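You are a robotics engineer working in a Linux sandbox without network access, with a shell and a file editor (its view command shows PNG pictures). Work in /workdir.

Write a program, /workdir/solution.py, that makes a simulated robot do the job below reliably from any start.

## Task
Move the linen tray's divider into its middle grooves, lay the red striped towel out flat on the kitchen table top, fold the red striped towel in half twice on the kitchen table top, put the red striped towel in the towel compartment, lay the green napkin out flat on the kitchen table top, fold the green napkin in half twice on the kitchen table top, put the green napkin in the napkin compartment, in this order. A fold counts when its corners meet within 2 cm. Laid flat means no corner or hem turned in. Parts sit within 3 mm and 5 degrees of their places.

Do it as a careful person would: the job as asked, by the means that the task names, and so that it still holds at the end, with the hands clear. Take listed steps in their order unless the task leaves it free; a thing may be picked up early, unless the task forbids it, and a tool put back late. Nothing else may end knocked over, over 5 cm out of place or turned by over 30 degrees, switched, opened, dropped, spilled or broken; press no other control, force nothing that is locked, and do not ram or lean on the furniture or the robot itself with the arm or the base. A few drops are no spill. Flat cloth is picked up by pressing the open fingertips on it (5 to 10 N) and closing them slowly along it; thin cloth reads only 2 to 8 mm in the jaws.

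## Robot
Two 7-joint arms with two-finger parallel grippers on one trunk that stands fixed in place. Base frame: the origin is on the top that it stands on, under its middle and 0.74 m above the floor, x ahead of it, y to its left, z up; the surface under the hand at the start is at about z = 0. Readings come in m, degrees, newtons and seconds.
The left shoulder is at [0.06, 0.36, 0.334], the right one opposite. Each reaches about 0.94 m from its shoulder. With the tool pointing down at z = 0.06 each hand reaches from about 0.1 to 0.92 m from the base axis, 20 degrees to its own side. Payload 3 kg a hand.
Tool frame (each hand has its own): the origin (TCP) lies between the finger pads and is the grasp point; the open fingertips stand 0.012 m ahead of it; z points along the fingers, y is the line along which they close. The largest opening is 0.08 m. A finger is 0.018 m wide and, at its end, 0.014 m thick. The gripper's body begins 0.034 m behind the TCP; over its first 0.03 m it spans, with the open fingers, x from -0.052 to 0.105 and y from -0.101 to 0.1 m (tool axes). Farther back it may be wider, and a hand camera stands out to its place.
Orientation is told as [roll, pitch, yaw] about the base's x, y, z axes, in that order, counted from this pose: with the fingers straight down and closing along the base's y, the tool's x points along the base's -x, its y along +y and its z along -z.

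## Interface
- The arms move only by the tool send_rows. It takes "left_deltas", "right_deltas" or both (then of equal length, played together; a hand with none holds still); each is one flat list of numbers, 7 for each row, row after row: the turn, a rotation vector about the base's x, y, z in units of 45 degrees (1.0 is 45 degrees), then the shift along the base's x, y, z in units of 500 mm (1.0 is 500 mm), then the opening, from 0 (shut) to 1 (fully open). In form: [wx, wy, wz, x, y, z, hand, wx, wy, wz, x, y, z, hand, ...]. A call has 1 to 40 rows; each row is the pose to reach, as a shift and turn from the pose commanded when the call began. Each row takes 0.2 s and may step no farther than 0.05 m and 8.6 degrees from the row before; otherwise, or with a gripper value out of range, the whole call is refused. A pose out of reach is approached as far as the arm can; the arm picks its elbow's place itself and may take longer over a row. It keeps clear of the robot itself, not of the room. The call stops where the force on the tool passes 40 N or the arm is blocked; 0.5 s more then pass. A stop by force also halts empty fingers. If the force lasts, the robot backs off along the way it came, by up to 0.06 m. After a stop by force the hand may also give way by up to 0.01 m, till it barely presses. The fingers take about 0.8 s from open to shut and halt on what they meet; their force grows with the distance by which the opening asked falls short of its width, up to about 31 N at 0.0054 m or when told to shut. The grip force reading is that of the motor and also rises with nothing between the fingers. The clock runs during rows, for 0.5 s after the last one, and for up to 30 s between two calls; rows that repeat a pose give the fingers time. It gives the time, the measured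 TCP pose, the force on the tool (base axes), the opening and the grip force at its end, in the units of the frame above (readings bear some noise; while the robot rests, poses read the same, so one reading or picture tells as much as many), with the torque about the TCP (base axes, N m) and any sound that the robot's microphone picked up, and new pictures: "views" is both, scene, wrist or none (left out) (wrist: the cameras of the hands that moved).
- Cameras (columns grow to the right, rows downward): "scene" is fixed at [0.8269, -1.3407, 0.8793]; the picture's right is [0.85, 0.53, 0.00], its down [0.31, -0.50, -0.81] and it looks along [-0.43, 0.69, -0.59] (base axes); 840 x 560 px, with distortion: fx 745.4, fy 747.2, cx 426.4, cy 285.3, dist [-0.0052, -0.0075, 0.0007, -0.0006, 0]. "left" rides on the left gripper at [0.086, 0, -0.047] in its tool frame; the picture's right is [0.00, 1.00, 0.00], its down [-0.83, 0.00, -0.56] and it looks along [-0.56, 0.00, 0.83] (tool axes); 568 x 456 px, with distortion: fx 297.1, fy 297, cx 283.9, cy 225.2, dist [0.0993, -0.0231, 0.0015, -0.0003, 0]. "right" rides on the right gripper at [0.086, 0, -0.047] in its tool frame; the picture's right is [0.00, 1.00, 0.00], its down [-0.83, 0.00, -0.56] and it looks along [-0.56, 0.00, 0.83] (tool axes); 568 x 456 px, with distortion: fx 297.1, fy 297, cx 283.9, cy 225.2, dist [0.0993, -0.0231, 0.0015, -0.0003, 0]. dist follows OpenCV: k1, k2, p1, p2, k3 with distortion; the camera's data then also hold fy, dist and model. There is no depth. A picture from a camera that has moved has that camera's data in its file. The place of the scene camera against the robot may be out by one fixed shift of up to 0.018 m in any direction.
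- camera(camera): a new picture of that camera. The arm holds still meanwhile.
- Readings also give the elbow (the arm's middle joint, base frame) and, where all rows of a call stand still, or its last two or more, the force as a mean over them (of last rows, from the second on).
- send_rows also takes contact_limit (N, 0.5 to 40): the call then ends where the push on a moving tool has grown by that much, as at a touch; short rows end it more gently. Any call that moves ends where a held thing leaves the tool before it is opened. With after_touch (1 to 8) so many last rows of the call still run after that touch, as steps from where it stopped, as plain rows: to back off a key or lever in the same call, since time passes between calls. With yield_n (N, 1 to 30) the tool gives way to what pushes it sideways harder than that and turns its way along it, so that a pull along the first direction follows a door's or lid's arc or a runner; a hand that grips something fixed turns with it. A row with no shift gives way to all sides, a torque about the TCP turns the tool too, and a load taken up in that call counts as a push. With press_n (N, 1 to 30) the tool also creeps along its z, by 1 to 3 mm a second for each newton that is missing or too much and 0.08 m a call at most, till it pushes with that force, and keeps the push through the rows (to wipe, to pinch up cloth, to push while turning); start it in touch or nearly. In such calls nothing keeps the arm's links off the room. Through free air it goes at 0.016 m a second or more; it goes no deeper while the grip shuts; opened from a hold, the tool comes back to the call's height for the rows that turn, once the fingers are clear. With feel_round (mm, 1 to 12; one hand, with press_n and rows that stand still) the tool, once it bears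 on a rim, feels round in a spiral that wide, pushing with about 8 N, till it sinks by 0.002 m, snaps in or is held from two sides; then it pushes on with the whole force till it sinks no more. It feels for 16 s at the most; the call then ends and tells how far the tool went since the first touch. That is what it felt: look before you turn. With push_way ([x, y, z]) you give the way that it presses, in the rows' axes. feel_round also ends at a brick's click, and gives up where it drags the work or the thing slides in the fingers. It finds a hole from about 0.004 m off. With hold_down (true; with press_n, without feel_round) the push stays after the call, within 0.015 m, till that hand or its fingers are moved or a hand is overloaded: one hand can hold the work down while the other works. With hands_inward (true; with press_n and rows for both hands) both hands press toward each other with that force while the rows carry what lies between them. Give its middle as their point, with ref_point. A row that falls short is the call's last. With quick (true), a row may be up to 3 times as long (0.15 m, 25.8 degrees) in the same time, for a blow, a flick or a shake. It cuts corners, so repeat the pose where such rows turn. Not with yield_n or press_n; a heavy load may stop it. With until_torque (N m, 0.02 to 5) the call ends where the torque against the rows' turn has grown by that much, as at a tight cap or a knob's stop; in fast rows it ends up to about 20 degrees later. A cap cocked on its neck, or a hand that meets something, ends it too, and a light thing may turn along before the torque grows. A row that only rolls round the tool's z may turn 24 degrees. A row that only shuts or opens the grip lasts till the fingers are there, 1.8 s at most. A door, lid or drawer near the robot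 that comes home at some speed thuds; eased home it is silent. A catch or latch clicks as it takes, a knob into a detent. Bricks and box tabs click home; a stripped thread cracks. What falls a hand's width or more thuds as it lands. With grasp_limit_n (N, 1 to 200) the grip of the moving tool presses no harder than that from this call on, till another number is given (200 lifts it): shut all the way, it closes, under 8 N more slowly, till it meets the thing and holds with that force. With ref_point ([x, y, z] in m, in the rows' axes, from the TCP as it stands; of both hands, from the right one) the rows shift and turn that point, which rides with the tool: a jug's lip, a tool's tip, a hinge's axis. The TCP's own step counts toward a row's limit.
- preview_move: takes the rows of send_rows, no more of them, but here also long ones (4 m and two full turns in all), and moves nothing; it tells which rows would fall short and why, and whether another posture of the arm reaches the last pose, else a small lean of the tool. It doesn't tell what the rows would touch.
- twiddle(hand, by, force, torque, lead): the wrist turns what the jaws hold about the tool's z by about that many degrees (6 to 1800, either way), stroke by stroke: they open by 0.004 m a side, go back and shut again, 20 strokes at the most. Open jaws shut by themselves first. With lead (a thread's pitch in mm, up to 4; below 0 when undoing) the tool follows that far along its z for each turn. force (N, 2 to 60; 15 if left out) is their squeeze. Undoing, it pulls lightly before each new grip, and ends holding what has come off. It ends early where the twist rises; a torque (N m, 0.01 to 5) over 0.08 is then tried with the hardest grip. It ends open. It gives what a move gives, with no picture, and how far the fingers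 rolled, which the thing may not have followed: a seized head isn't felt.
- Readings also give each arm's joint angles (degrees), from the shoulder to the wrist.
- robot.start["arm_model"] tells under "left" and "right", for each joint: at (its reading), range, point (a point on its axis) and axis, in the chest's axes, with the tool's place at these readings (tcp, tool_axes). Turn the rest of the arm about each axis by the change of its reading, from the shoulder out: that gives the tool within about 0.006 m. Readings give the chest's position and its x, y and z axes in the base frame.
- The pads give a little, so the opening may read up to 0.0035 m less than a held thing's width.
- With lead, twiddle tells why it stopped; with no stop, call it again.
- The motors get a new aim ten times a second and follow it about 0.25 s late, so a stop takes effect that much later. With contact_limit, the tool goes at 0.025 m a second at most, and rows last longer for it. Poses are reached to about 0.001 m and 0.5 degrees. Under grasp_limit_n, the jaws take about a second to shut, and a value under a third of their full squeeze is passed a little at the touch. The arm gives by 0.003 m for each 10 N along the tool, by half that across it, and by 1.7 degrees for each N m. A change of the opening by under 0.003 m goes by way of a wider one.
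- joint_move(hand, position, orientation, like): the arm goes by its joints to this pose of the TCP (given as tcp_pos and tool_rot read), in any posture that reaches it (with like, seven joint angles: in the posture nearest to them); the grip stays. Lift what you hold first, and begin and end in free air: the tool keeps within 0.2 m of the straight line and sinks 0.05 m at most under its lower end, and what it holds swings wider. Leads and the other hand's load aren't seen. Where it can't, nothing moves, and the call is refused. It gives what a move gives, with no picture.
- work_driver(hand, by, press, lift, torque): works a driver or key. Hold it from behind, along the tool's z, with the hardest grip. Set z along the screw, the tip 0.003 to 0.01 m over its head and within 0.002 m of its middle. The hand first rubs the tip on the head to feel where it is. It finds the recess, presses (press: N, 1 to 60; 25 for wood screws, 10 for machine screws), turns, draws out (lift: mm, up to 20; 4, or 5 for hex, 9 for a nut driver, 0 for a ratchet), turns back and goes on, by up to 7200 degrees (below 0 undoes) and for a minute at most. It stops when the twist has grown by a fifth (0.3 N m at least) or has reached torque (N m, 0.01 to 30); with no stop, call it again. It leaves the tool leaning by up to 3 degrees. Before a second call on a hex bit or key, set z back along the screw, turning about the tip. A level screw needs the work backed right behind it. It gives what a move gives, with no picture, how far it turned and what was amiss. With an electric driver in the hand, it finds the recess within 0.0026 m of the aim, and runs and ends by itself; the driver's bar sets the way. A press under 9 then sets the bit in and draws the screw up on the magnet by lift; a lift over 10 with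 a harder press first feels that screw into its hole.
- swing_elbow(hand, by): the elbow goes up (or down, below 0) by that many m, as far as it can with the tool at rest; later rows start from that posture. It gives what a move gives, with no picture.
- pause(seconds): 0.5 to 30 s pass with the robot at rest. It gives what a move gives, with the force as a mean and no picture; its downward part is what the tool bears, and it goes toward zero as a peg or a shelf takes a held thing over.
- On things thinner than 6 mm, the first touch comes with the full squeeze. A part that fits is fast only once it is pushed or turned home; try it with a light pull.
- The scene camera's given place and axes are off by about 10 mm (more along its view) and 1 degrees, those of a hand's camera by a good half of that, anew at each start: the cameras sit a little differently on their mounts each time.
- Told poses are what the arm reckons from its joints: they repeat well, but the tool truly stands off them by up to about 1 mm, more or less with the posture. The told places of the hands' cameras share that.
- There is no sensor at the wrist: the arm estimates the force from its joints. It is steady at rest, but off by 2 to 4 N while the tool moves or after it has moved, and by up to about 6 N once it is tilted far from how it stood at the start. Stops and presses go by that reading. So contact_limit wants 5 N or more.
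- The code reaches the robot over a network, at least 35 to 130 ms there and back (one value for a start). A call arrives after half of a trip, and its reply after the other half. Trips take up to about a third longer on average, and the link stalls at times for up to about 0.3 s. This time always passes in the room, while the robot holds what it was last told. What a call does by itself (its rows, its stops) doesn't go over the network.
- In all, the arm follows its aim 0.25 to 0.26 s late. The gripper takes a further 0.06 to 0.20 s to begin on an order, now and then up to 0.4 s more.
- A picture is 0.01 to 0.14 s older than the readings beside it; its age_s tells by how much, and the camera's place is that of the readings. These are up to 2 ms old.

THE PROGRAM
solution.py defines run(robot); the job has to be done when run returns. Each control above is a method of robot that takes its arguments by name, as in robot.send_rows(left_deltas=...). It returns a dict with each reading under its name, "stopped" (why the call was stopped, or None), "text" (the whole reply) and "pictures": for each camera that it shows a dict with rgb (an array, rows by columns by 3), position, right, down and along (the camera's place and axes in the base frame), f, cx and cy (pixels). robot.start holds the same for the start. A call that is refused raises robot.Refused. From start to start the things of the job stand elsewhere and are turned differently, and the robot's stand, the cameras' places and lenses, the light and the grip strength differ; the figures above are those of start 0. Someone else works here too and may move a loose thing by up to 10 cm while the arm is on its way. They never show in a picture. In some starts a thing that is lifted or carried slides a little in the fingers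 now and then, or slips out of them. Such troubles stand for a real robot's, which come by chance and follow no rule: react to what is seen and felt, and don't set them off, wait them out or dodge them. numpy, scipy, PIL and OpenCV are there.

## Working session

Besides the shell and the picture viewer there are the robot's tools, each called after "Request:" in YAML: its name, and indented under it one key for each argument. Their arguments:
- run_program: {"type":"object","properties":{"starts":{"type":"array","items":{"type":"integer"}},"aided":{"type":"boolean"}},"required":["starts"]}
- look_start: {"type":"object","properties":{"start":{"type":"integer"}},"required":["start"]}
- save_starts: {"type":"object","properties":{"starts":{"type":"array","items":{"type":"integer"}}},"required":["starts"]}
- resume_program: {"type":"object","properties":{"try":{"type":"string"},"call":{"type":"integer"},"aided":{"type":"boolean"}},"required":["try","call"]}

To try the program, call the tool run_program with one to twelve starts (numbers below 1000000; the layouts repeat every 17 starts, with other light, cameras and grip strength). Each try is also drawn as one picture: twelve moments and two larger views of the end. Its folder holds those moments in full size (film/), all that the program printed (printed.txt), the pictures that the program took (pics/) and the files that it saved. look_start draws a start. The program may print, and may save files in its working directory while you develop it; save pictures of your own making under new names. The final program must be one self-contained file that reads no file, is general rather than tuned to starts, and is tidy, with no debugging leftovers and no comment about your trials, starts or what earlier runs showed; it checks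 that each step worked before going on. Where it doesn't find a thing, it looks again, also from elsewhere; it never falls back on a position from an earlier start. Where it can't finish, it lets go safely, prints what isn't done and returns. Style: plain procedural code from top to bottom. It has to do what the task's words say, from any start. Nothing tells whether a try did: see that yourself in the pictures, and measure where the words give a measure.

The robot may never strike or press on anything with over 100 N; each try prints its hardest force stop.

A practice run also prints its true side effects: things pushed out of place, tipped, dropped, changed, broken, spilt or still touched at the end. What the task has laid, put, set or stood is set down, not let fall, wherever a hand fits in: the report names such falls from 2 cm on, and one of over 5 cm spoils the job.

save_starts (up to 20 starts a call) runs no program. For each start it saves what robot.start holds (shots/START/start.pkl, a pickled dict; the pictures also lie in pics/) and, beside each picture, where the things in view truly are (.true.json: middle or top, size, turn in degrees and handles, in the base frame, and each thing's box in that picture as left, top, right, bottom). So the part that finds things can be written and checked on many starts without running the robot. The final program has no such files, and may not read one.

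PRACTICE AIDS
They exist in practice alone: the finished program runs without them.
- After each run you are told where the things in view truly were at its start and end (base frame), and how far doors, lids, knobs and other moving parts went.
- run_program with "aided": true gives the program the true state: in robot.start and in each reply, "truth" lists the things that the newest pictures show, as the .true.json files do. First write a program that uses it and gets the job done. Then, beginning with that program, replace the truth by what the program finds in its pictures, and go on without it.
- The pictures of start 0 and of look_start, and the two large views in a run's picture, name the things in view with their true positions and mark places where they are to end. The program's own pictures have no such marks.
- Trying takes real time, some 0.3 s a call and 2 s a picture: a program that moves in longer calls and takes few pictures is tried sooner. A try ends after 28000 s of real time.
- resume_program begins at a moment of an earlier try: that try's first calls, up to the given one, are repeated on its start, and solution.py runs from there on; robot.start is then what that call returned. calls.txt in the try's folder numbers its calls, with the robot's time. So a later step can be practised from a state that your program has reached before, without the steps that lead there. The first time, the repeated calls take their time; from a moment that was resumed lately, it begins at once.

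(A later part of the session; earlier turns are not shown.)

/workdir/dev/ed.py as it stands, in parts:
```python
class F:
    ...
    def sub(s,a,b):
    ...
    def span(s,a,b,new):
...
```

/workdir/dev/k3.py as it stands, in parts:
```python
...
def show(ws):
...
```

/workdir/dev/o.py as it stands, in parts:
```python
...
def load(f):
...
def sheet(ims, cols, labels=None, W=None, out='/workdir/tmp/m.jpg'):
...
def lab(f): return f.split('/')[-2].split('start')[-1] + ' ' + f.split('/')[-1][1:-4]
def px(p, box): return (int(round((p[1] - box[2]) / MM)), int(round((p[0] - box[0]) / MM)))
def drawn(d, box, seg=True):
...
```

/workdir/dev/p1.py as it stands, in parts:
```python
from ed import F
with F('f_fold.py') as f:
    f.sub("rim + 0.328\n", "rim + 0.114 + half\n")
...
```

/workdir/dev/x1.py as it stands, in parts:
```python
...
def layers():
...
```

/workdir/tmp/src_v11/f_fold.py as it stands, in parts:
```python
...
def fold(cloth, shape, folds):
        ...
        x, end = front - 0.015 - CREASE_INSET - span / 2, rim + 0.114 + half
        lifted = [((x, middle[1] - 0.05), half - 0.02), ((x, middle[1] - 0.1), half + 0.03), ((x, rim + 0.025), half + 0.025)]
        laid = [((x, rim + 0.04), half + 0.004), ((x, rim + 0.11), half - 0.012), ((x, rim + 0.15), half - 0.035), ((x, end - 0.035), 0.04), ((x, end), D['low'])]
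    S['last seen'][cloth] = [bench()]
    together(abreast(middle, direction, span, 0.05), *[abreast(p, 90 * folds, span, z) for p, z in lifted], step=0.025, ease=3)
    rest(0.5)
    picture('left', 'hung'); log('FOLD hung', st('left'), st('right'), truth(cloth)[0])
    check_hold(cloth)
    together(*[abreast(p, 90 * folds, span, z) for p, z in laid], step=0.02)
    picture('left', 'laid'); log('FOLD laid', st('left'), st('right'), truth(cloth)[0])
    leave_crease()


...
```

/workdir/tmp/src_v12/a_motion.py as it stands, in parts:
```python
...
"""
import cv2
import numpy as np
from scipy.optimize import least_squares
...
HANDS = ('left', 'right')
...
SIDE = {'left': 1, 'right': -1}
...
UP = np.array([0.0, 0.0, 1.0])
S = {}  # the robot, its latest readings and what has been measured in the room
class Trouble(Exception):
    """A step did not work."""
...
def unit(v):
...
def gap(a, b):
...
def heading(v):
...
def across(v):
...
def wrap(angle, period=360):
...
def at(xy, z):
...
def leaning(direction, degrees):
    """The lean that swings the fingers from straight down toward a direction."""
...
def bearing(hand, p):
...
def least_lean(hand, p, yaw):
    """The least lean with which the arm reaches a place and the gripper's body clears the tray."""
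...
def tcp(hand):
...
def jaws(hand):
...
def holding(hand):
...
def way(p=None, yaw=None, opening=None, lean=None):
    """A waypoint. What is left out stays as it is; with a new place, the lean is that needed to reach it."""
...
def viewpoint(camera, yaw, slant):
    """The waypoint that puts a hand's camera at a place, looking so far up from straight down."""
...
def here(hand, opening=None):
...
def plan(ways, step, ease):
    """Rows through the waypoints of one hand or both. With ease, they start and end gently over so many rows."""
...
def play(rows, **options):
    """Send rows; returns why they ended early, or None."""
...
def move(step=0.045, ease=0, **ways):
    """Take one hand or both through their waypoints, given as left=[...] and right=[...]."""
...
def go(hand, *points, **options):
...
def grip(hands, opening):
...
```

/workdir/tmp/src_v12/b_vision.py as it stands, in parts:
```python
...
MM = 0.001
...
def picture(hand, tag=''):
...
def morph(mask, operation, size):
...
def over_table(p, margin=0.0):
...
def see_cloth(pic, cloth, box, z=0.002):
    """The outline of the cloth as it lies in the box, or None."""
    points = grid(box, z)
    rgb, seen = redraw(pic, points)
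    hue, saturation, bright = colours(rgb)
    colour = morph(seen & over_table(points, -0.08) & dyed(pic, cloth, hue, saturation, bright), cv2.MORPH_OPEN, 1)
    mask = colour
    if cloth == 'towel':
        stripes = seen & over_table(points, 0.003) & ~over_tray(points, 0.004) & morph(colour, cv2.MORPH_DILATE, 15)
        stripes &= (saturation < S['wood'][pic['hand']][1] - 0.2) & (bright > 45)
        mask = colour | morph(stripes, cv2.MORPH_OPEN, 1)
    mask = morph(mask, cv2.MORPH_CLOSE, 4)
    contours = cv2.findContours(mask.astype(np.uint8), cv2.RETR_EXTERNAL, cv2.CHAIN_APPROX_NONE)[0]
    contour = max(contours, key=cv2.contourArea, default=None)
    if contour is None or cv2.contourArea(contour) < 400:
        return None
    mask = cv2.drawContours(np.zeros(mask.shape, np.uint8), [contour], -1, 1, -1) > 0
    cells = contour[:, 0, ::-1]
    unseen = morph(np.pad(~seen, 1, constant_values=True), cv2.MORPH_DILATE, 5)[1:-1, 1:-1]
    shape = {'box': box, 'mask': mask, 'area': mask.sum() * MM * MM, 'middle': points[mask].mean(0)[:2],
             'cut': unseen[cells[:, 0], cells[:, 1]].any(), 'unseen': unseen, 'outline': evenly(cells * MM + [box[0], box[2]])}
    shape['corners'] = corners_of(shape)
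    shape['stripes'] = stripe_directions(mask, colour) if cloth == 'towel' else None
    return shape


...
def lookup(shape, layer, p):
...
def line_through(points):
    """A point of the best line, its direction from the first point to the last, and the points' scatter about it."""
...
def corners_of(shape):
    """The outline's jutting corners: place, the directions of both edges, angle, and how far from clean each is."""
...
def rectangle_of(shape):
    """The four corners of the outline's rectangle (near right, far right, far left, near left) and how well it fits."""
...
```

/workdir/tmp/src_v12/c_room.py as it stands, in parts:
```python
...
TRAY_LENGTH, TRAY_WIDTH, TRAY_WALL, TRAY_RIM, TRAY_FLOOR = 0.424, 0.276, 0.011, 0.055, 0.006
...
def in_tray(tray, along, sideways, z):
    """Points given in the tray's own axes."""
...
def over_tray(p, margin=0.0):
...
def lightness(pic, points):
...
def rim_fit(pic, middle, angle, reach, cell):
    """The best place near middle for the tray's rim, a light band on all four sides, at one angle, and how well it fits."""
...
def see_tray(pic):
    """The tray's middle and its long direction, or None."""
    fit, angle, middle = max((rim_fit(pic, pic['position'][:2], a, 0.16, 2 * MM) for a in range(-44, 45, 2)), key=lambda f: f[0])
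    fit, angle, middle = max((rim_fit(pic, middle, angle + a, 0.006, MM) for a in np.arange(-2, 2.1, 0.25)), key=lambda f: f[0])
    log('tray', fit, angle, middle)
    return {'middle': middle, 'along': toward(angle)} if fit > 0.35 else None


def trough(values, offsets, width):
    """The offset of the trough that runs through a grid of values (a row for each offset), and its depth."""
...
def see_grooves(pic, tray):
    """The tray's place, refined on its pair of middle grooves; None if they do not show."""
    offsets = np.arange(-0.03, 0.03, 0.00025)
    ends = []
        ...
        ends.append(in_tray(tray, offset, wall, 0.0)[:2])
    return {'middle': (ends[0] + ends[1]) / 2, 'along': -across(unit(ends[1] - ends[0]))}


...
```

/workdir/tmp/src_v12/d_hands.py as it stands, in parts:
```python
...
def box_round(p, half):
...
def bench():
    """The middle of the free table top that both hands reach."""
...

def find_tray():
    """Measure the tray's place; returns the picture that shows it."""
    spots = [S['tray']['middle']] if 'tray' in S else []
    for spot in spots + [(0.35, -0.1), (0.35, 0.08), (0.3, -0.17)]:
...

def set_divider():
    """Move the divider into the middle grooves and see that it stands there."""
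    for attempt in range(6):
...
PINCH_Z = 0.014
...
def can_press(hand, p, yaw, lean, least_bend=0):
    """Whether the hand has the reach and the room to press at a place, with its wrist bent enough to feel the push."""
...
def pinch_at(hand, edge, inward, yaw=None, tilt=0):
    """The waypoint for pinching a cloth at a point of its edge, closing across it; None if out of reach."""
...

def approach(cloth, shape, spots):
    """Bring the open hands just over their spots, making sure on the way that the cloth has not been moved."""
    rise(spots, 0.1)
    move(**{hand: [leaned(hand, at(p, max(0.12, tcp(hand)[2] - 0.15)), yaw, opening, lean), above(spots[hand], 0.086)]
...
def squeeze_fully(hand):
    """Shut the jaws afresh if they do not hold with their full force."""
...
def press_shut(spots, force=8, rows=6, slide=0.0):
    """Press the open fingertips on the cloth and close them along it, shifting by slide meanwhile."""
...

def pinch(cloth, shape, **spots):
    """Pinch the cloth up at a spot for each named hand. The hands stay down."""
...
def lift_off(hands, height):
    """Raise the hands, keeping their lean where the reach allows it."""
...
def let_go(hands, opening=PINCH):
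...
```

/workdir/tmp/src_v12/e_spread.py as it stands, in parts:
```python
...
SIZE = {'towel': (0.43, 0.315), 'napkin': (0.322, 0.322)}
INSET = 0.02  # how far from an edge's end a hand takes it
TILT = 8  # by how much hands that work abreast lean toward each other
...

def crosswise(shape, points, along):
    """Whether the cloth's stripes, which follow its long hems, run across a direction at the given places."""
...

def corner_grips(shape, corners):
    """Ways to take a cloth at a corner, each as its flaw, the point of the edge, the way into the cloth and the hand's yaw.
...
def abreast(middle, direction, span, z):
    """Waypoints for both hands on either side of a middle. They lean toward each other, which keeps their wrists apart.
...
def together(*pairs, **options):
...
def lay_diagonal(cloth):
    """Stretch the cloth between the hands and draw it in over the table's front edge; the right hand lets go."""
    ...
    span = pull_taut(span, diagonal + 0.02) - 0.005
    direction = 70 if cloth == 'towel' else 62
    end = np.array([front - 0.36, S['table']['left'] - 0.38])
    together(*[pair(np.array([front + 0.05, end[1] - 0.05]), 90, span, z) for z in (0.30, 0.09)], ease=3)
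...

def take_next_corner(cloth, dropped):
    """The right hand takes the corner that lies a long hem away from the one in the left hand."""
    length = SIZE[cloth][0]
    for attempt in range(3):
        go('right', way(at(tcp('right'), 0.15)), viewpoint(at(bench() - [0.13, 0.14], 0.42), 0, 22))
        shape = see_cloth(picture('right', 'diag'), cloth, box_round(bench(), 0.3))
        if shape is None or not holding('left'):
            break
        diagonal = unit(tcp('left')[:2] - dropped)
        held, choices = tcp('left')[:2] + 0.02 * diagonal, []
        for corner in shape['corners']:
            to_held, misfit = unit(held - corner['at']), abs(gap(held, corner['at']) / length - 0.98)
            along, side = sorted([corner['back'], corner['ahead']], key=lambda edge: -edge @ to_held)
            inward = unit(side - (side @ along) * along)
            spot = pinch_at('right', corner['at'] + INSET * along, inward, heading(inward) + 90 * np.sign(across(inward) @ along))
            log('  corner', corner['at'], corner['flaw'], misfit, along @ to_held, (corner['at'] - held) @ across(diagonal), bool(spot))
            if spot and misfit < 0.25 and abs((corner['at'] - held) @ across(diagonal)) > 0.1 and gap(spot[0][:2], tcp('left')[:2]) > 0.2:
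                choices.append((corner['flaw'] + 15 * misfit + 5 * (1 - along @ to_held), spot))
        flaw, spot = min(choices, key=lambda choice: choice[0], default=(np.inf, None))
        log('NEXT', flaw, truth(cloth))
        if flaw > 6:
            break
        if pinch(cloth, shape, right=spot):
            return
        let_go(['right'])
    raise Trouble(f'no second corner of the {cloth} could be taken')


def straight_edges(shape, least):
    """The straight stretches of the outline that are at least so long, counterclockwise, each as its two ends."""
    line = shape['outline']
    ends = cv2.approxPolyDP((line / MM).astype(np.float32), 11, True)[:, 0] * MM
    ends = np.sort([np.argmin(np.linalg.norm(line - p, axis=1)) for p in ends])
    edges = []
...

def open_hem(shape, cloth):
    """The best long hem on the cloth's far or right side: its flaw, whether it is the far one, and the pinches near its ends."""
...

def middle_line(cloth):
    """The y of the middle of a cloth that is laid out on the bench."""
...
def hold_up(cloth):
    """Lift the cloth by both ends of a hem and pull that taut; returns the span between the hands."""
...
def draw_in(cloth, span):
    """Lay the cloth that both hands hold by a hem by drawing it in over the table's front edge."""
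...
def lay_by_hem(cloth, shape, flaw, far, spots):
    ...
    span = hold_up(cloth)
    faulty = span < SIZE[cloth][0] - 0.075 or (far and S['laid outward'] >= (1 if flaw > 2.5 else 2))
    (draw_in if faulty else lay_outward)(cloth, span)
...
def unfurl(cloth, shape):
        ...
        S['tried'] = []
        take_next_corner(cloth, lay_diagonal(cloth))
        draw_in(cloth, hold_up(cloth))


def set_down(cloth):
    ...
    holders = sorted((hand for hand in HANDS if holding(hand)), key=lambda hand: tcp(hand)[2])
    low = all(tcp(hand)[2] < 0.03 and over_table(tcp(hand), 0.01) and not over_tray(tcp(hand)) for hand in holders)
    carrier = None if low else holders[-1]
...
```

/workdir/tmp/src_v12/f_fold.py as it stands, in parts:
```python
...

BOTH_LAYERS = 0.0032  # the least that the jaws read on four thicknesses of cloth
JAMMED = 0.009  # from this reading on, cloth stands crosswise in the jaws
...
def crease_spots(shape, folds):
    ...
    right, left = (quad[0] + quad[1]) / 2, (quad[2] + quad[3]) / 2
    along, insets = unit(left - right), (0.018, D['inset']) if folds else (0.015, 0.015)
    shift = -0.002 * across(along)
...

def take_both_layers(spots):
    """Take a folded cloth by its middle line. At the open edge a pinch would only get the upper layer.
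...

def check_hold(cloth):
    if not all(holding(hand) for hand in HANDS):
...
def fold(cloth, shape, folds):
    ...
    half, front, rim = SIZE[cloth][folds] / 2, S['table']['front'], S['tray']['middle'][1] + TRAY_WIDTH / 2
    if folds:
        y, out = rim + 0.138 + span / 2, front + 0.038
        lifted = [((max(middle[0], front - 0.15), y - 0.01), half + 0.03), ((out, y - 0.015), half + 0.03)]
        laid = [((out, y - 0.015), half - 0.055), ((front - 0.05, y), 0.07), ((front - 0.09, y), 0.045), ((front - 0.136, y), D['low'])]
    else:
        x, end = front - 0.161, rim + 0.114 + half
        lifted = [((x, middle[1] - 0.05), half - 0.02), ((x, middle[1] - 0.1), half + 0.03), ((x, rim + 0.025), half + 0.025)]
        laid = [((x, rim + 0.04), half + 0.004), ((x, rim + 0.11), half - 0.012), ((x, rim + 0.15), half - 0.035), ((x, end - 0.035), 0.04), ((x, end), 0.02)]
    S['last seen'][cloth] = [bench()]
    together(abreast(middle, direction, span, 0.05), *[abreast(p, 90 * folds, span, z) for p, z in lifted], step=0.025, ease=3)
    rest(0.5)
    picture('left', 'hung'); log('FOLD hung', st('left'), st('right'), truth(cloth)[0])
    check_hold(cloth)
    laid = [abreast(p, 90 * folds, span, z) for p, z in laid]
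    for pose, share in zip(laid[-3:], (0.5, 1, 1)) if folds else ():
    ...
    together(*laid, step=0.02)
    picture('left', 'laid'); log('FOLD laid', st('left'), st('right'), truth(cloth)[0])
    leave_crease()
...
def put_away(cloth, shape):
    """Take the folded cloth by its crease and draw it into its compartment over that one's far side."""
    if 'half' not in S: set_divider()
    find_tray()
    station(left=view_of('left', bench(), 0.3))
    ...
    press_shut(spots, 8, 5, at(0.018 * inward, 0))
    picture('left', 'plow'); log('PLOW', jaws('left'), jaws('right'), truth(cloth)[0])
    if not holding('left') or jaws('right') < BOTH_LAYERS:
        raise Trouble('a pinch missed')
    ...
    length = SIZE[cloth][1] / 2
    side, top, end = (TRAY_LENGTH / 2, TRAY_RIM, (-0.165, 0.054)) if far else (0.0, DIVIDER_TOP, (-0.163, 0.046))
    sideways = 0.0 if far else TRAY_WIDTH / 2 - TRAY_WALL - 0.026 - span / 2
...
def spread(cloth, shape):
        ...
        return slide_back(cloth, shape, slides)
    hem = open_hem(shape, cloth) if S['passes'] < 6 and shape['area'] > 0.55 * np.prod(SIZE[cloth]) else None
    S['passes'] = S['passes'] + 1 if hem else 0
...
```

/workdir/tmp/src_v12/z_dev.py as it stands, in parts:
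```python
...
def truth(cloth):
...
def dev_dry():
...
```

```bash
cd /workdir/dev; cat > /tmp/e.py <<'E'
from ed import F
with F('b_vision.py') as f:
    f.sub("""    mask = morph(mask, cv2.MORPH_CLOSE, 4)
    contours""","""    mask = morph(mask, cv2.MORPH_CLOSE, 10 if over_tray(points[colour]).sum() > colour.sum() / 2 else 4)
    contours""")
with F('c_room.py') as f:
    f.span("    fit, angle, middle = max((rim_fit(pic, middle, angle + a","    log('tray'",
"""    fits, angles, middles = map(np.array, zip(*[rim_fit(pic, middle, angle + a, 0.006, MM) for a in np.arange(-3, 3.1, 0.2)]))
    fit, weights = fits.max(), np.maximum(fits - 0.85 * fits.max(), 0)
    angle, middle = np.average(angles, weights=weights), middles[np.argmax(fits)]
""")
    f.sub('''"""The tray's place, refined on its pair of middle grooves; None if they do not show."""''','''"""The tray with its middle refined on the pair of middle grooves; None if they do not show."""''')
    f.sub("return {'middle': (ends[0] + ends[1]) / 2, 'along': -across(unit(ends[1] - ends[0]))}","return {**tray, 'middle': (ends[0] + ends[1]) / 2}")
E
PYTHONPATH=. python3 /tmp/e.py; cat > t2.py <<'E'
from o import *
import time
out=[]
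for run in ('016','023','014'):
  for k in range(12):
    fs=sorted(glob.glob(f'/workdir/runs/{run}_start{k}/s*tray.pkl'))
    for f in fs[:1]:
        d=load(f); t0=time.time(); t=see_tray(d['pic']); dt=time.time()-t0
        tr=[x for x in d['truth'] or [] if x['name']=='linen tray']
        offs=[]
        offsets = np.arange(-0.03, 0.03, 0.00025)
        for side in (-1,1):
            light,_=lightness(d['pic'],in_tray(t,offsets[:,None],side*(TRAY_WIDTH/2-0.009),np.linspace(0.025,0.05,12))); offs.append(trough(light,offsets,0.007)[0])
        ga=heading(t['along'])-np.degrees((offs[1]-offs[0])/0.258)
        out.append((heading(t['along']),ga))
        print(run,k,'rim %.2f groove %.2f'%out[-1],np.round(see_grooves(d['pic'],t)['middle'],4),'%.2fs'%dt, tr and (tr[0].get('middle'),tr[0].get('turn') or tr[0].get('turned')))
print(np.mean(out,0),np.std(out,0),np.std(np.mean(out,1)))
E
python3 t2.py
```

```text
016 0 rim 0.10 groove 0.27 [ 0.3536 -0.0962] 0.82s (None, None)
016 1 rim -0.16 groove 0.06 [ 0.3535 -0.0981] 0.81s (None, None)
016 2 rim 0.13 groove 0.37 [ 0.354  -0.0962] 0.77s (None, None)
016 3 rim -0.03 groove 0.19 [ 0.354  -0.0975] 0.79s (None, None)
016 4 rim 0.19 groove 0.25 [ 0.3536 -0.0964] 0.77s (None, None)
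016 5 rim 0.38 groove 0.33 [ 0.3525 -0.0981] 0.78s (None, None)
016 6 rim -0.37 groove -0.25 [ 0.3537 -0.0963] 0.78s (None, None)
016 7 rim -0.01 groove 0.33 [ 0.3522 -0.0975] 0.81s (None, None)
016 8 rim -0.05 groove 0.16 [ 0.3543 -0.0969] 0.81s (None, None)
016 9 rim 0.09 groove 0.15 [ 0.353  -0.0962] 0.80s (None, None)
016 10 rim 0.02 groove 0.13 [ 0.3533 -0.0975] 0.80s (None, None)
016 11 rim 0.07 groove 0.21 [ 0.3534 -0.0972] 0.77s (None, None)
023 0 rim -0.07 groove -0.01 [ 0.3535 -0.0968] 0.77s (None, None)
023 1 rim -0.18 groove 0.06 [ 0.3534 -0.0981] 0.80s (None, None)
023 2 rim 0.18 groove 0.33 [ 0.3547 -0.0962] 0.78s (None, None)
023 3 rim -0.06 groove 0.28 [ 0.3539 -0.0968] 0.80s (None, None)
023 4 rim 0.26 groove 0.34 [ 0.3528 -0.096 ] 0.79s (None, None)
023 5 rim 0.10 groove 0.08 [ 0.3528 -0.0983] 0.80s (None, None)
023 6 rim -0.41 groove -0.21 [ 0.3537 -0.0963] 0.84s (None, None)
023 7 rim 0.03 groove 0.27 [ 0.3522 -0.0974] 0.86s (None, None)
023 8 rim 0.02 groove 0.11 [ 0.3546 -0.0971] 0.84s (None, None)
023 9 rim 0.03 groove 0.25 [ 0.3527 -0.0959] 1.05s (None, None)
023 10 rim -0.17 groove 0.05 [ 0.3529 -0.0971] 1.10s (None, None)
023 11 rim 0.09 groove 0.27 [ 0.3532 -0.0976] 1.09s (None, None)
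014 0 rim 0.13 groove 0.26 [ 0.3532 -0.0963] 1.07s (None, None)
014 1 rim -0.10 groove -0.03 [ 0.3535 -0.0984] 1.08s (None, None)
014 2 rim 0.15 groove 0.17 [ 0.3546 -0.0964] 1.04s (None, None)
014 3 rim 0.01 groove 0.12 [ 0.3543 -0.097 ] 0.93s (None, None)
014 4 rim 0.11 groove 0.22 [ 0.3531 -0.0958] 0.87s (None, None)
014 5 rim 0.27 groove 0.33 [ 0.3524 -0.0976] 0.91s (None, None)
014 6 rim -0.25 groove -0.09 [ 0.3537 -0.0963] 0.91s (None, None)
014 7 rim 0.07 groove 0.23 [ 0.3522 -0.0971] 1.06s (None, None)
014 8 rim 0.02 groove 0.23 [ 0.3542 -0.0966] 1.04s (None, None)
014 9 rim 0.08 groove 0.14 [ 0.3529 -0.0968] 1.10s (None, None)
014 10 rim -0.09 groove 0.14 [ 0.3531 -0.0977] 1.00s (None, None)
014 11 rim 0.14 groove 0.28 [ 0.3531 -0.0978] 0.95s (None, None)
[0.02024051 0.16689635] [0.16440134 0.14687074] 0.1493899997710255
```

```bash
cd /workdir/dev; cat > /tmp/e.py <<'E'
from ed import F
with F('d_hands.py') as f:
    f.sub('''def pinch(cloth, shape, **spots):''','''def regrip(hands):
    """Take the pinched ridge afresh just above the table: cloth may cling under a fingertip that has pressed on it."""
    rows = {}
    for hand in hands:
        p, yaw, lean, _ = here(hand)
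        rows[hand] = [(p + 0.006 * UP, yaw, lean, opening) for opening in (0, 0, jaws(hand) + 0.005, 0, 0)]
    play(rows)
    for hand in hands:
        squeeze_fully(hand)
        log('REGRIP', st(hand))


def pinch(cloth, shape, **spots):''')
with F('e_spread.py') as f:
    f.span('def crosswise(','def corner_grips(','''def striped_along(shape, points, along):
    """At what share of the places the towel's stripes, which follow its long hems, run in a direction."""
    turn = wrap(lookup(shape, shape['stripes'], points) - heading(along), 180)
    return np.mean(lookup(shape, shape['mask'], points) & (np.abs(turn) < 20))


def crosswise(shape, points, along):
    """At what share of the places the cloth shows that no long hem of its top layer runs in a direction."""
    return 0 if shape['stripes'] is None else 1 - striped_along(shape, points, along)


''')
    f.sub("""    direction = 70 if cloth == 'towel' else 62
    end = np.array([front - 0.36, S['table']['left'] - 0.38])""","""    direction = 73 if cloth == 'towel' else 62
    end = np.array([front - 0.348, S['table']['left'] - 0.38])""")
    f.span('def take_next_corner(','def straight_edges(','''def take_next_corner(cloth, dropped):
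    """The right hand takes the corner that lies a long hem away from the one in the left hand, if that hem lies on top."""
    length = SIZE[cloth][0]
    for attempt in range(3):
        go('right', way(at(tcp('right'), 0.15)), viewpoint(at(bench() - [0.13, 0.14], 0.42), 0, 22))
        shape = see_cloth(picture('right', 'diag'), cloth, box_round(bench(), 0.3))
        spot = next_corner(shape, length, dropped) if shape and holding('left') else None
        if spot is None:
            break
        if pinch(cloth, shape, right=spot):
            return True
        let_go(['right'])
    return False


def next_corner(shape, length, dropped):
    diagonal = unit(tcp('left')[:2] - dropped)
    held, choices = tcp('left')[:2] + 0.02 * diagonal, []
    for corner in shape['corners']:
        to_held, misfit = unit(held - corner['at']), abs(gap(held, corner['at']) / length - 0.98)
        along, side = sorted([corner['back'], corner['ahead']], key=lambda edge: -edge @ to_held)
        inward = unit(side - (side @ along) * along)
        spot = pinch_at('right', corner['at'] + INSET * along, inward, heading(inward) + 90 * np.sign(across(inward) @ along))
        covered = crosswise(shape, corner['at'] + 0.04 * inward + np.linspace(0.08, 0.26, 10)[:, None] * to_held, to_held)
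        log('  corner', corner['at'], corner['flaw'], misfit, along @ to_held, covered, bool(spot))
        if spot and covered < 0.35 and abs((corner['at'] - held) @ across(diagonal)) > 0.1 and gap(spot[0][:2], tcp('left')[:2]) > 0.2:
            choices.append((corner['flaw'] + 15 * misfit + 5 * (1 - along @ to_held), spot))
    flaw, spot = min(choices, key=lambda choice: choice[0], default=(np.inf, None))
    log('NEXT', flaw, truth(D['cloth']))
    return spot if flaw < 6 else None


''')
    f.span('def open_hem(','def middle_line(','''def hems_on_top(shape, length):
    """Lines between two corners of the outline where a long hem of the towel lies across other layers."""
    hems = []
    for a, b in permutations([corner['at'] for corner in shape['corners']], 2) if shape['stripes'] is not None else ():
        points, along = np.linspace(a, b, 400), unit(b - a)
        inside, outside = [striped_along(shape, points[120:-40] + side * 0.03 * across(along), along) for side in (1, -1)]
        if 0.8 < gap(a, b) / length < 1.15 and inside > 0.8 and outside < 0.3:
            hems.append(points)
    return hems


def hem_end(shape, hand, run, along):
    """The pinch nearest to the beginning of a hem, and its flaw."""
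    flaw = min([corner['flaw'] for corner in shape['corners'] if gap(corner['at'], run[0]) < 0.015] + [2.0])
    for farther in np.arange(0, 0.075, 0.01):
        edge = run[np.argmax(np.linalg.norm(run - run[0], axis=1) > INSET * (1 if flaw < 1.5 else 1.5) + farther)]
        spot = pinch_at(hand, edge, across(along), heading(along) - 180 * (hand == 'left'), 0 if heading(along) > 45 else TILT)
        if spot:
            return spot, flaw + 30 * farther
    return None, np.inf


def open_hem(shape, cloth):
    """The best long hem on the cloth's far or right side: its flaw, whether it is the far one, and the pinches near its ends."""
    length, hems = SIZE[cloth][0], []
    for flaw, lines in ((0, straight_edges(shape, 0.7 * length)), (2, hems_on_top(shape, length))):
        for points in lines:
            _, along, scatter = line_through(points)
            share = gap(points[0], points[-1]) / length
            if not -30 < heading(along) < 155 or share > 1.15:
                continue
            (right, right_flaw), (left, left_flaw) = hem_end(shape, 'right', points, along), hem_end(shape, 'left', points[::-1], along)
            covered = crosswise(shape, points[40:-40] + 0.035 * across(along), along)
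            total = flaw + right_flaw + left_flaw + scatter / 0.004 + 10 * abs(share - 1) + 7 * covered
            log('  hem', flaw, points[[0, -1]], share, total, right_flaw, left_flaw, covered)
            if total < 8 and gap(left[0], right[0]) > 0.16 + 0.07 * abs(along[0]):
                hems.append((total, heading(along) > 45, {'right': right, 'left': left}))
    hem = min(hems, key=lambda hem: hem[0] + 1.5 * (hem[1] and S['laid outward'] > 0), default=None)
    log('HEM', *(hem[:2] if hem else (np.inf, None)))
    return hem


''')
    f.sub("faulty = span < SIZE[cloth][0] - 0.075 or (far","faulty = span < SIZE[cloth][0] - 0.075 or flaw > 3.5 or (far")
    f.sub("""        take_next_corner(cloth, lay_diagonal(cloth))
        draw_in(cloth, hold_up(cloth))
""","""        if take_next_corner(cloth, lay_diagonal(cloth)):
            draw_in(cloth, hold_up(cloth))
        else:
            let_go(['left'])
""")
    f.sub("low = all(tcp(hand)[2] < 0.03 and over_table(tcp(hand), 0.01)","low = all(tcp(hand)[2] < 0.04 and over_table(tcp(hand), -0.03)")
with F('a_motion.py') as f:
    f.sub('import cv2\n','from itertools import permutations\n\nimport cv2\n')
with F('f_fold.py') as f:
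    f.sub("BOTH_LAYERS = 0.0032  # the least","BOTH_LAYERS = {'towel': 0.0035, 'napkin': 0.0028}  # the least")
    f.sub("(0.018, D['inset']) if folds","(0.018, 0.008) if folds")
    f.span('def take_both_layers(','def check_hold(','''def smooth_corners(shape):
    """Stroke the corners outward and press them flat: a pinch leaves them curled, and a fold would tuck them under."""
    quad = rectangle_of(shape)['quad']
    for corners in (quad[[1, 2]], quad[[0, 3]]):
        strokes = {}
        for hand, corner in zip(('right', 'left'), corners):
            inward, yaw = at(np.sign(shape['middle'] - corner), 0), -90 * SIDE[hand]
            p = at(corner, PINCH_Z) + 0.008 * inward
            leans = [least_lean(hand, p, yaw) + leaning(bearing(hand, p), -degrees) for degrees in range(0, 25, 3)]
            lean = next((lean for lean in leans if can_press(hand, p, yaw, lean, 4)), leans[0])
            strokes[hand] = [way(p + back * inward + height * UP, yaw, 0.004, lean) for back, height in ((0.035, 0.05), (0.035, 0.009), (0, 0.005))]
        move(**{hand: stroke[:1] for hand, stroke in strokes.items()})
        move(step=0.015, **{hand: stroke[1:] for hand, stroke in strokes.items()})
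        play({hand: [here(hand)] * 7 for hand in HANDS}, press_n=6, push_way=[0, 0, -1])
        log('  pressed', st('left'), st('right'), truth(D['cloth'])[0])
        lift_off(HANDS, 0.045)


def take_both_layers(cloth, spots):
    """Take a folded cloth by its middle line. At the open edge a pinch would only get the upper layer.

    So the left hand pinches both layers up at the folded edge; the right one closes loosely on that ridge and runs it out.
    """
    p, yaw, _, opening = spots['left']
    press_shut({'left': way(p, yaw, opening, leaning(yaw, 16))}, 10)
    end, yaw = spots['right'][:2]
    z, lean, along = tcp('left')[2] + 0.002, leaning(yaw, 18), unit(tcp('left')[:2] - end[:2])
    regrip(['left'])
    if not holding('left'):
        raise Trouble('a pinch missed')
    start = tcp('left')[:2] - 0.105 * along
    go('right', way(at(start, z + 0.025), lean=lean), way(at(start, z + 0.004), lean=lean), step=0.025)
    go('right', way(at(start, z), lean=lean))
    picture('right', 'ridge')
    go('right', way(at(start - 0.0075 * along, z), opening=0.008, lean=lean), way(at(start - 0.009 * along, z), lean=lean), step=0.001)
    log('ZIP', jaws('right'), truth(D['cloth'])[0])
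    for _ in range(4):  # the loosely held ridge may be taken for a thing that leaves the jaws, which ends the rows
        if not play(plan({'right': [way(at(end, z), lean=lean)]}, 0.008, 0)):
            break
    grip(['right'], 0)
    squeeze_fully('right')
    picture('right', 'two'); log('TWO', jaws('right'), jaws('left'), truth(D['cloth'])[0])
    if not BOTH_LAYERS[cloth] < jaws('right') < JAMMED:
        raise Trouble('the fingers did not get both layers')


''')
    f.sub("""    approach(cloth, shape, spots)
    (take_both_layers if folds else press_shut)(spots)
""","""    if folds:
        approach(cloth, shape, spots)
        take_both_layers(cloth, spots)
    else:
        smooth_corners(shape)
        approach(cloth, shape, spots)
        log('SMOOTH', truth(cloth)[0])
        press_shut(spots)
        regrip(HANDS)
""")
    f.sub("((front - 0.136, y), D['low'])]","((front - 0.14, y), 0.03)]")
    f.sub("((x, rim + 0.025), half + 0.025)]","((x, rim + 0.033), half + 0.025)]")
    f.sub("laid = [((x, rim + 0.04), half + 0.004), ((x, rim + 0.11), half - 0.012), ((x, rim + 0.15), half - 0.035),","laid = [((x, rim + 0.046), half + 0.004), ((x, rim + 0.112), half - 0.012), ((x, rim + 0.152), half - 0.035),")
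    f.sub("picture('left', 'hung'); log","picture('right', 'hung'); picture('left', 'hung'); log")
    f.span("    laid = [abreast(p, 90 * folds, span, z) for p, z in laid]","    picture('left', 'laid')","    together(*[abreast(p, 90 * folds, span, z) for p, z in laid], step=0.02)\n")
    f.sub("    if 'half' not in S: set_divider()\n","")
    f.sub("""    picture('left', 'plow')""","""    regrip(HANDS)
    picture('left', 'plow')""")
    f.sub("jaws('right') < BOTH_LAYERS:","jaws('right') < BOTH_LAYERS[cloth]:")
    f.sub("(-0.163, 0.046))","(-0.156, 0.046))")
    f.sub("and shape['area'] > 0.55 * np.prod(SIZE[cloth]) else None","and shape['area'] > (0.55 if S['passes'] else 0.36) * np.prod(SIZE[cloth]) else None")
    f.sub("""        find_tray()
        if D['dry']: return dev_dry()
""","""        set_divider()
""")
E
PYTHONPATH=. python3 /tmp/e.py; cat > t3.py <<'E'
from o import *
ims=[];labs=[]
D['cloth']='towel'
for k in range(12):
    fs=sorted(glob.glob(f'/workdir/runs/023_start{k}/s*.pkl'))
    for i,f in enumerate(fs):
        if f.endswith('diag.pkl'):
            d=load(f); box=box_round(bench(),0.3); S['laid outward']=0
            shs={c:see_cloth(d['pic'],c,box) for c in SIZE}; cloth=max(shs,key=lambda c:shs[c]['area'] if shs[c] else 0); sh=shs[cloth]
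            if cloth!='towel': continue
            sh['unseen'][:]=0; sh['corners']=corners_of(sh)
            spot=next_corner(sh,SIZE[cloth][0],np.array([0.248,0.156])); hem=open_hem(sh,cloth)
            B=(0.17,0.68,0.0,0.62); im=drawn(d,B,False)
            if spot: cv2.circle(im,px(spot[0],B),12,(0,255,0),3)
            if hem:
                for s in hem[2].values(): cv2.circle(im,px(s[0],B),8,(0,255,255),3)
            ims.append(im); labs.append(lab(f)[:6]+' %.2f'%(sh['area']/np.prod(SIZE[cloth]))+(' hem %.1f'%hem[0] if hem else ''))
sheet(ims,6,labs,290)
E
python3 t3.py
```

```text
(no output)
```

View /workdir/tmp/m.jpg

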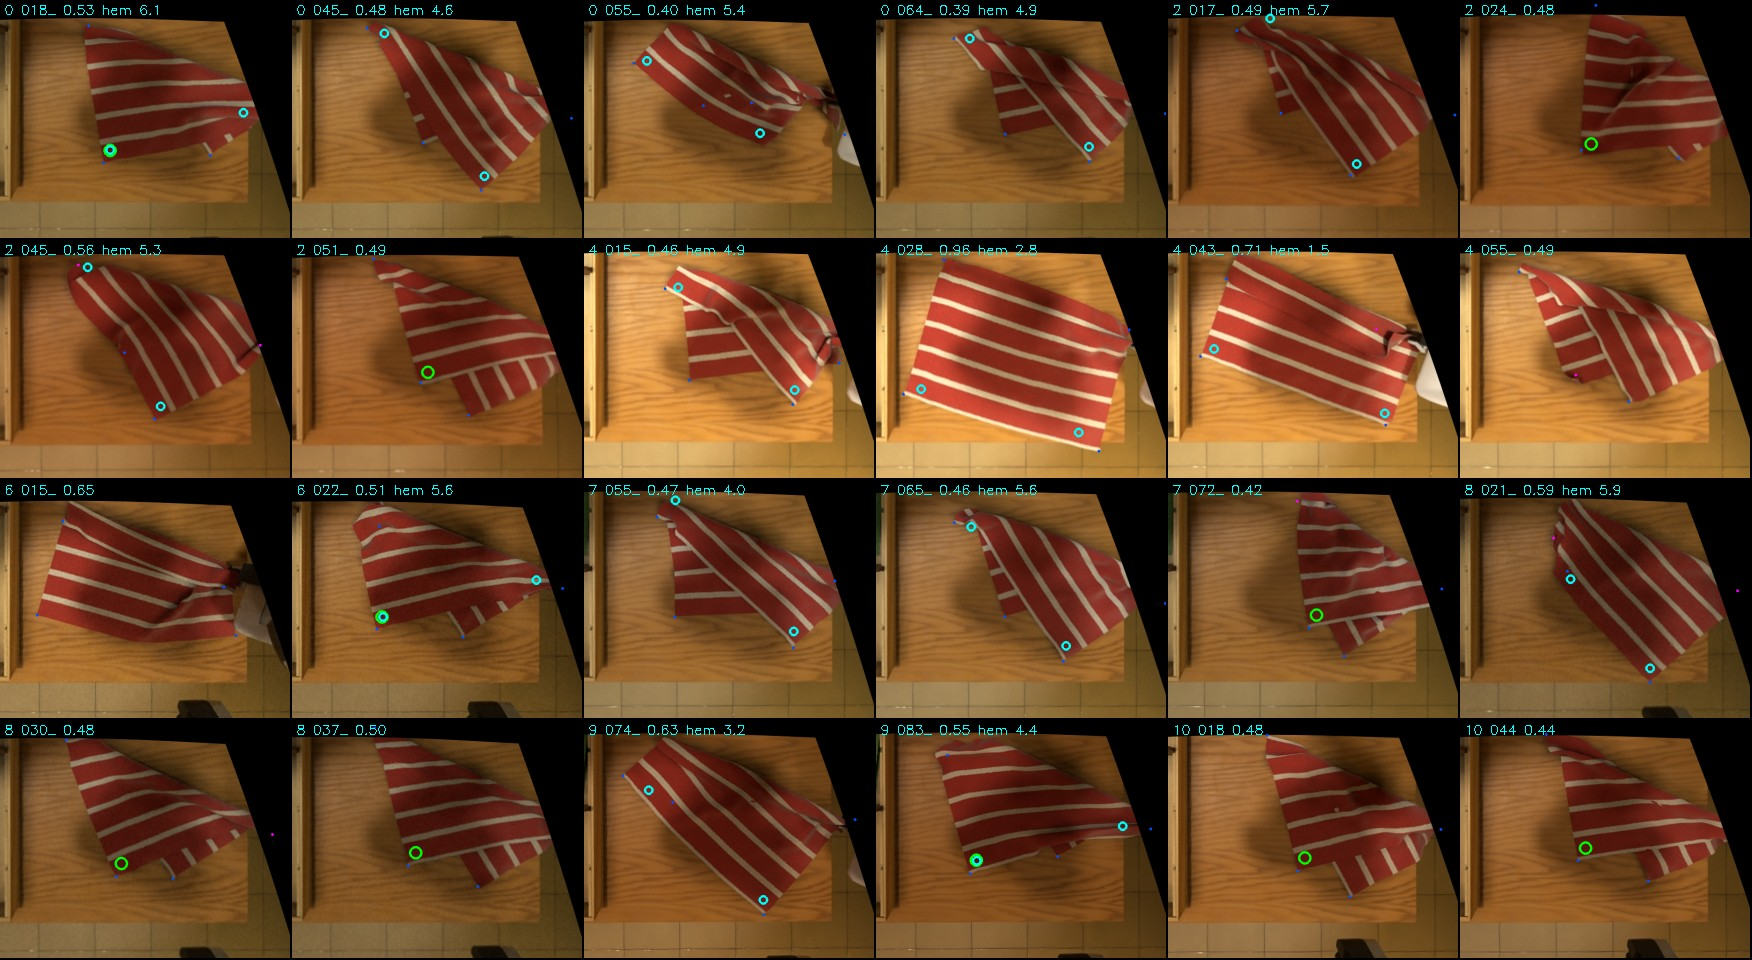

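```bash
cd /workdir/dev; cat > /tmp/e.py <<'E'
from ed import F
with F('e_spread.py') as f:
    f.span('def hems_on_top(','def hem_end(','''def hems_on_top(shape, length):
    """Lines between two corners of the outline where a long hem of the towel lies across other layers, each with its flaw."""
    hems = []
    for a, b in permutations([corner['at'] for corner in shape['corners']], 2) if shape['stripes'] is not None else ():
        points, along = np.linspace(a, b, 400), unit(b - a)
        inside, outside = [striped_along(shape, points[120:-40] + side * 0.03 * across(along), along) for side in (1, -1)]
        if 0.8 < gap(a, b) / length < 1.15 and inside > 0.7 and outside < 0.3:
            hems.append((1.5 + 5 * striped_along(shape, points - 0.015 * across(along), along), points))
    return hems


''')
    f.span("    for flaw, lines in ((0, straight","    hem = min(hems,","""    for flaw, points in [(0, edge) for edge in straight_edges(shape, 0.7 * length)] + hems_on_top(shape, length):
        _, along, scatter = line_through(points)
        share = gap(points[0], points[-1]) / length
        if not -30 < heading(along) < 155 or share > 1.15:
            continue
        (right, right_flaw), (left, left_flaw) = hem_end(shape, 'right', points, along), hem_end(shape, 'left', points[::-1], along)
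        covered = crosswise(shape, points[40:-40] + 0.035 * across(along), along)
        flaw += right_flaw + left_flaw + scatter / 0.004 + 10 * abs(share - 1) + 7 * covered
        log('  hem', points[[0, -1]], share, flaw, right_flaw, left_flaw, covered)
        if flaw < 8 and gap(left[0], right[0]) > 0.16 + 0.07 * abs(along[0]):
            hems.append((flaw, heading(along) > 45, {'right': right, 'left': left}))
""")
E
PYTHONPATH=. python3 /tmp/e.py; cat k3.py | head -40; cat dry.py | head -50; grep -n "^def " kin.py
```

```text
# offline check of fold / put_away waypoints: reach, headroom, arm gap
import o,kin,numpy as np,sys
from o import *
G=o.__dict__
def show(ws):
    out=[];qs={}
    for h,w in ws.items():
        yaw=w[1] if w[1] is not None else S['aim'][h][0]
        q,e=kin.ik(h,w[0],tool_axes(yaw,w[2])); qs[h]=q
        out.append(f"{h[0]}{np.round(w[0]*1000).astype(int).tolist()} {'' if reaches(h,w[0],w[2]) else 'REACH '}{'' if e<2 else 'ERR '}ln{np.round(np.degrees(w[2])).astype(int).tolist()} hr{headroom(w[0],yaw,w[2])*1000:.0f} q4 {q[3]:.0f} q7 {q[6]:.0f}")
        S['now'][h+'_tcp_pos']=w[0]; S['aim'][h]=(yaw,w[2],0)
    a=kin.gap(qs['left'],qs['right']); print('  ',*out,f"gap {a[0]*1000:.0f}{a[1][0]}{a[2][0]}")
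nop=lambda *a,**k:None
G.update(approach=lambda c,s,sp:show(sp),press_shut=nop,take_both_layers=nop,check_hold=nop,rest=nop,picture=nop,leave_crease=nop,st=nop,find_tray=nop,station=nop,play=nop,part_hands=nop,jaws=lambda h:0.004,
  together=lambda *ps,**k:[show(p) for p in ps])
S.update({'now':{},'aim':{},'last seen':{},'half':{'towel':1,'napkin':-1}})
for cloth in SIZE:
    L,W=SIZE[cloth]; y=middle_line(cloth); print(cloth,'f1')
    fold(cloth,dev_rect(0.603-W,0.603,y-L/2,y+L/2),0); print('f2')
    fold(cloth,dev_rect(0.593-W,0.593,0.155,0.155+L/2),1); print('put')
    put_away(cloth,dev_rect(0.585-W/2,0.585,0.153,0.153+L/2))
import sys; sys.path.insert(0,'/workdir/dev')
import kin, o, inspect
from o import *
start = pickle.load(open('/workdir/shots/0/start.pkl','rb'))
def fastik(h,p,R,q):
    lo,hi=np.array(kin.M[h]['range']).T; q=np.array(q,float)
    for it in range(25):
        pp,RR,P,A=kin.fk(h,q)
        e=np.r_[p-pp, 0.3*Rotation.from_matrix(R@RR.T).as_rotvec()]
        if np.linalg.norm(e)<5e-4 and it>0: break
        J=np.r_[np.cross(A,pp-P).T,0.3*A.T]
        Ji=J.T@np.linalg.inv(J@J.T+1e-5*np.eye(6))
        z=np.zeros(7); z[2]=-np.radians(q[2])*(0.3 if it<2 else 0)
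        dq=Ji@e+(np.eye(7)-Ji@J)@z
        q=np.clip(q+np.degrees(dq*min(1,0.3/np.abs(dq).max())),lo,hi)
    return q,np.linalg.norm(e)*1000
class Fake:
    class Refused(Exception): pass
    def __init__(s):
        s.start={k:v for k,v in start.items() if k!='pictures'}; s.r=dict(s.start); s.rows=0; s.q={h:s.r[h+'_joint angles'] for h in HANDS}
    def reply(s,stopped=None): return {**s.r,'stopped':stopped,'text':''}
    def send_rows(s,contact_limit=None,press_n=None,grasp_limit_n=None,**k):
        who=[f.function for f in inspect.stack()[3:9] if f.function not in('play','move','go','together','<module>','run','do_cloth')][:2]
        d={h:np.reshape(k[h+'_deltas'],(-1,7)) for h in HANDS if h+'_deltas' in k}
        n=len(next(iter(d.values()))); assert n<=40 and all(len(v)==n for v in d.values())
        p0={h:tcp(h) for h in d}; R0={h:axes(h) for h in d}; err=0; g=(9,); bk=9; stopped=None; room=9
        for h,v in d.items():
            vv=np.r_[np.zeros((1,7)),v]
            assert np.linalg.norm(np.diff(vv[:,3:6],axis=0),axis=1).max()<=0.1,(who,'shift')
            rr=Rotation.from_rotvec(vv[:,:3]*45,degrees=True); assert np.degrees((rr[1:]*rr[:-1].inv()).magnitude()).max()<=8.6,(who,'turn')
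        for i in range(n):
            for h,v in d.items():
                p=p0[h]+v[i,3:6]*0.5; R=Rotation.from_rotvec(v[i,:3]*45,degrees=True).as_matrix()@R0[h]
                if press_n: p[2]=0.014
                s.q[h],e=fastik(h,p,R,s.q[h]); err=max(err,e); bk=min(bk,kin.back(h,s.q[h]))
                s.r[h+'_tcp_pos']=p.tolist(); s.r[h+'_tool_rot']=Rotation.from_matrix(R@FINGERS_DOWN).as_euler('xyz',degrees=True).tolist()
                s.r[h+'_gripper_width']=max(v[i,6]*0.08,0.0057 if 'divider' in str(who) else 0.004); s.r[h+'_grasp_force']=31; s.r[h+'_joint angles']=s.q[h].tolist()
                body=p+BODY@R.T; al=body[:,0]-0.353; un=np.where(over_tray(body),np.where(abs(al)<0.03,0.084,0.055),0) if 'tray' in S else 0
                room=min(room,np.min(body[:,2]-un))
            g=min(g,kin.gap(s.q['left'],s.q['right']))
            if contact_limit and 'pull_taut' in who and gap(s.r['left_tcp_pos'],s.r['right_tcp_pos'])>W['span']: stopped='force'; s.r['right_contact_force']=list(np.add(s.r['right_contact_force'],[0,5,0])); break
        s.rows+=n; s.r['clock']+=n*0.2+0.6
        flag=('  ERR %.0f'%err if err>3 else '')+('  GAP %s'%(g,) if g[0]<0.05 else '')+('  BACK %.2f'%bk if bk<-0.18 else '')+('  ROOM %.3f'%room if room<0.004 else '')
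        if flag or '-v' in sys.argv: print(who,n,{h[0]:(np.round(s.r[h+'_tcp_pos'],2).tolist(),np.round(s.q[h]).astype(int).tolist()) for h in d},flag)
        return s.reply(stopped)
    def pause(s,seconds): s.r['clock']+=seconds; return s.reply()
    def swing_elbow(s,**k): return s.reply()
W={}
def rect(x0,x1,y0,y1): return np.array([(x0,y0),(x1,y0),(x1,y1),(x0,y1)])
def fake_picture(hand,tag=''):
6:def rot(roll=0, pitch=0, yaw=0): return Rot.from_euler('xyz', [roll, pitch, yaw], degrees=True).as_matrix() @ R0
7:def lean(R, d, a):
10:def rodr(a, t):
13:def fk(h, q):
21:def ik(h, p, R, q0=None, w3=0.02):
34:def caps(h, q):
41:def segd(a,b,c,d):
44:def gap(ql, qr):
46:def back(h,q): return min(min(c[1][0],c[2][0])-c[3] for c in caps(h,q))
47:def test(L, Rr):
```

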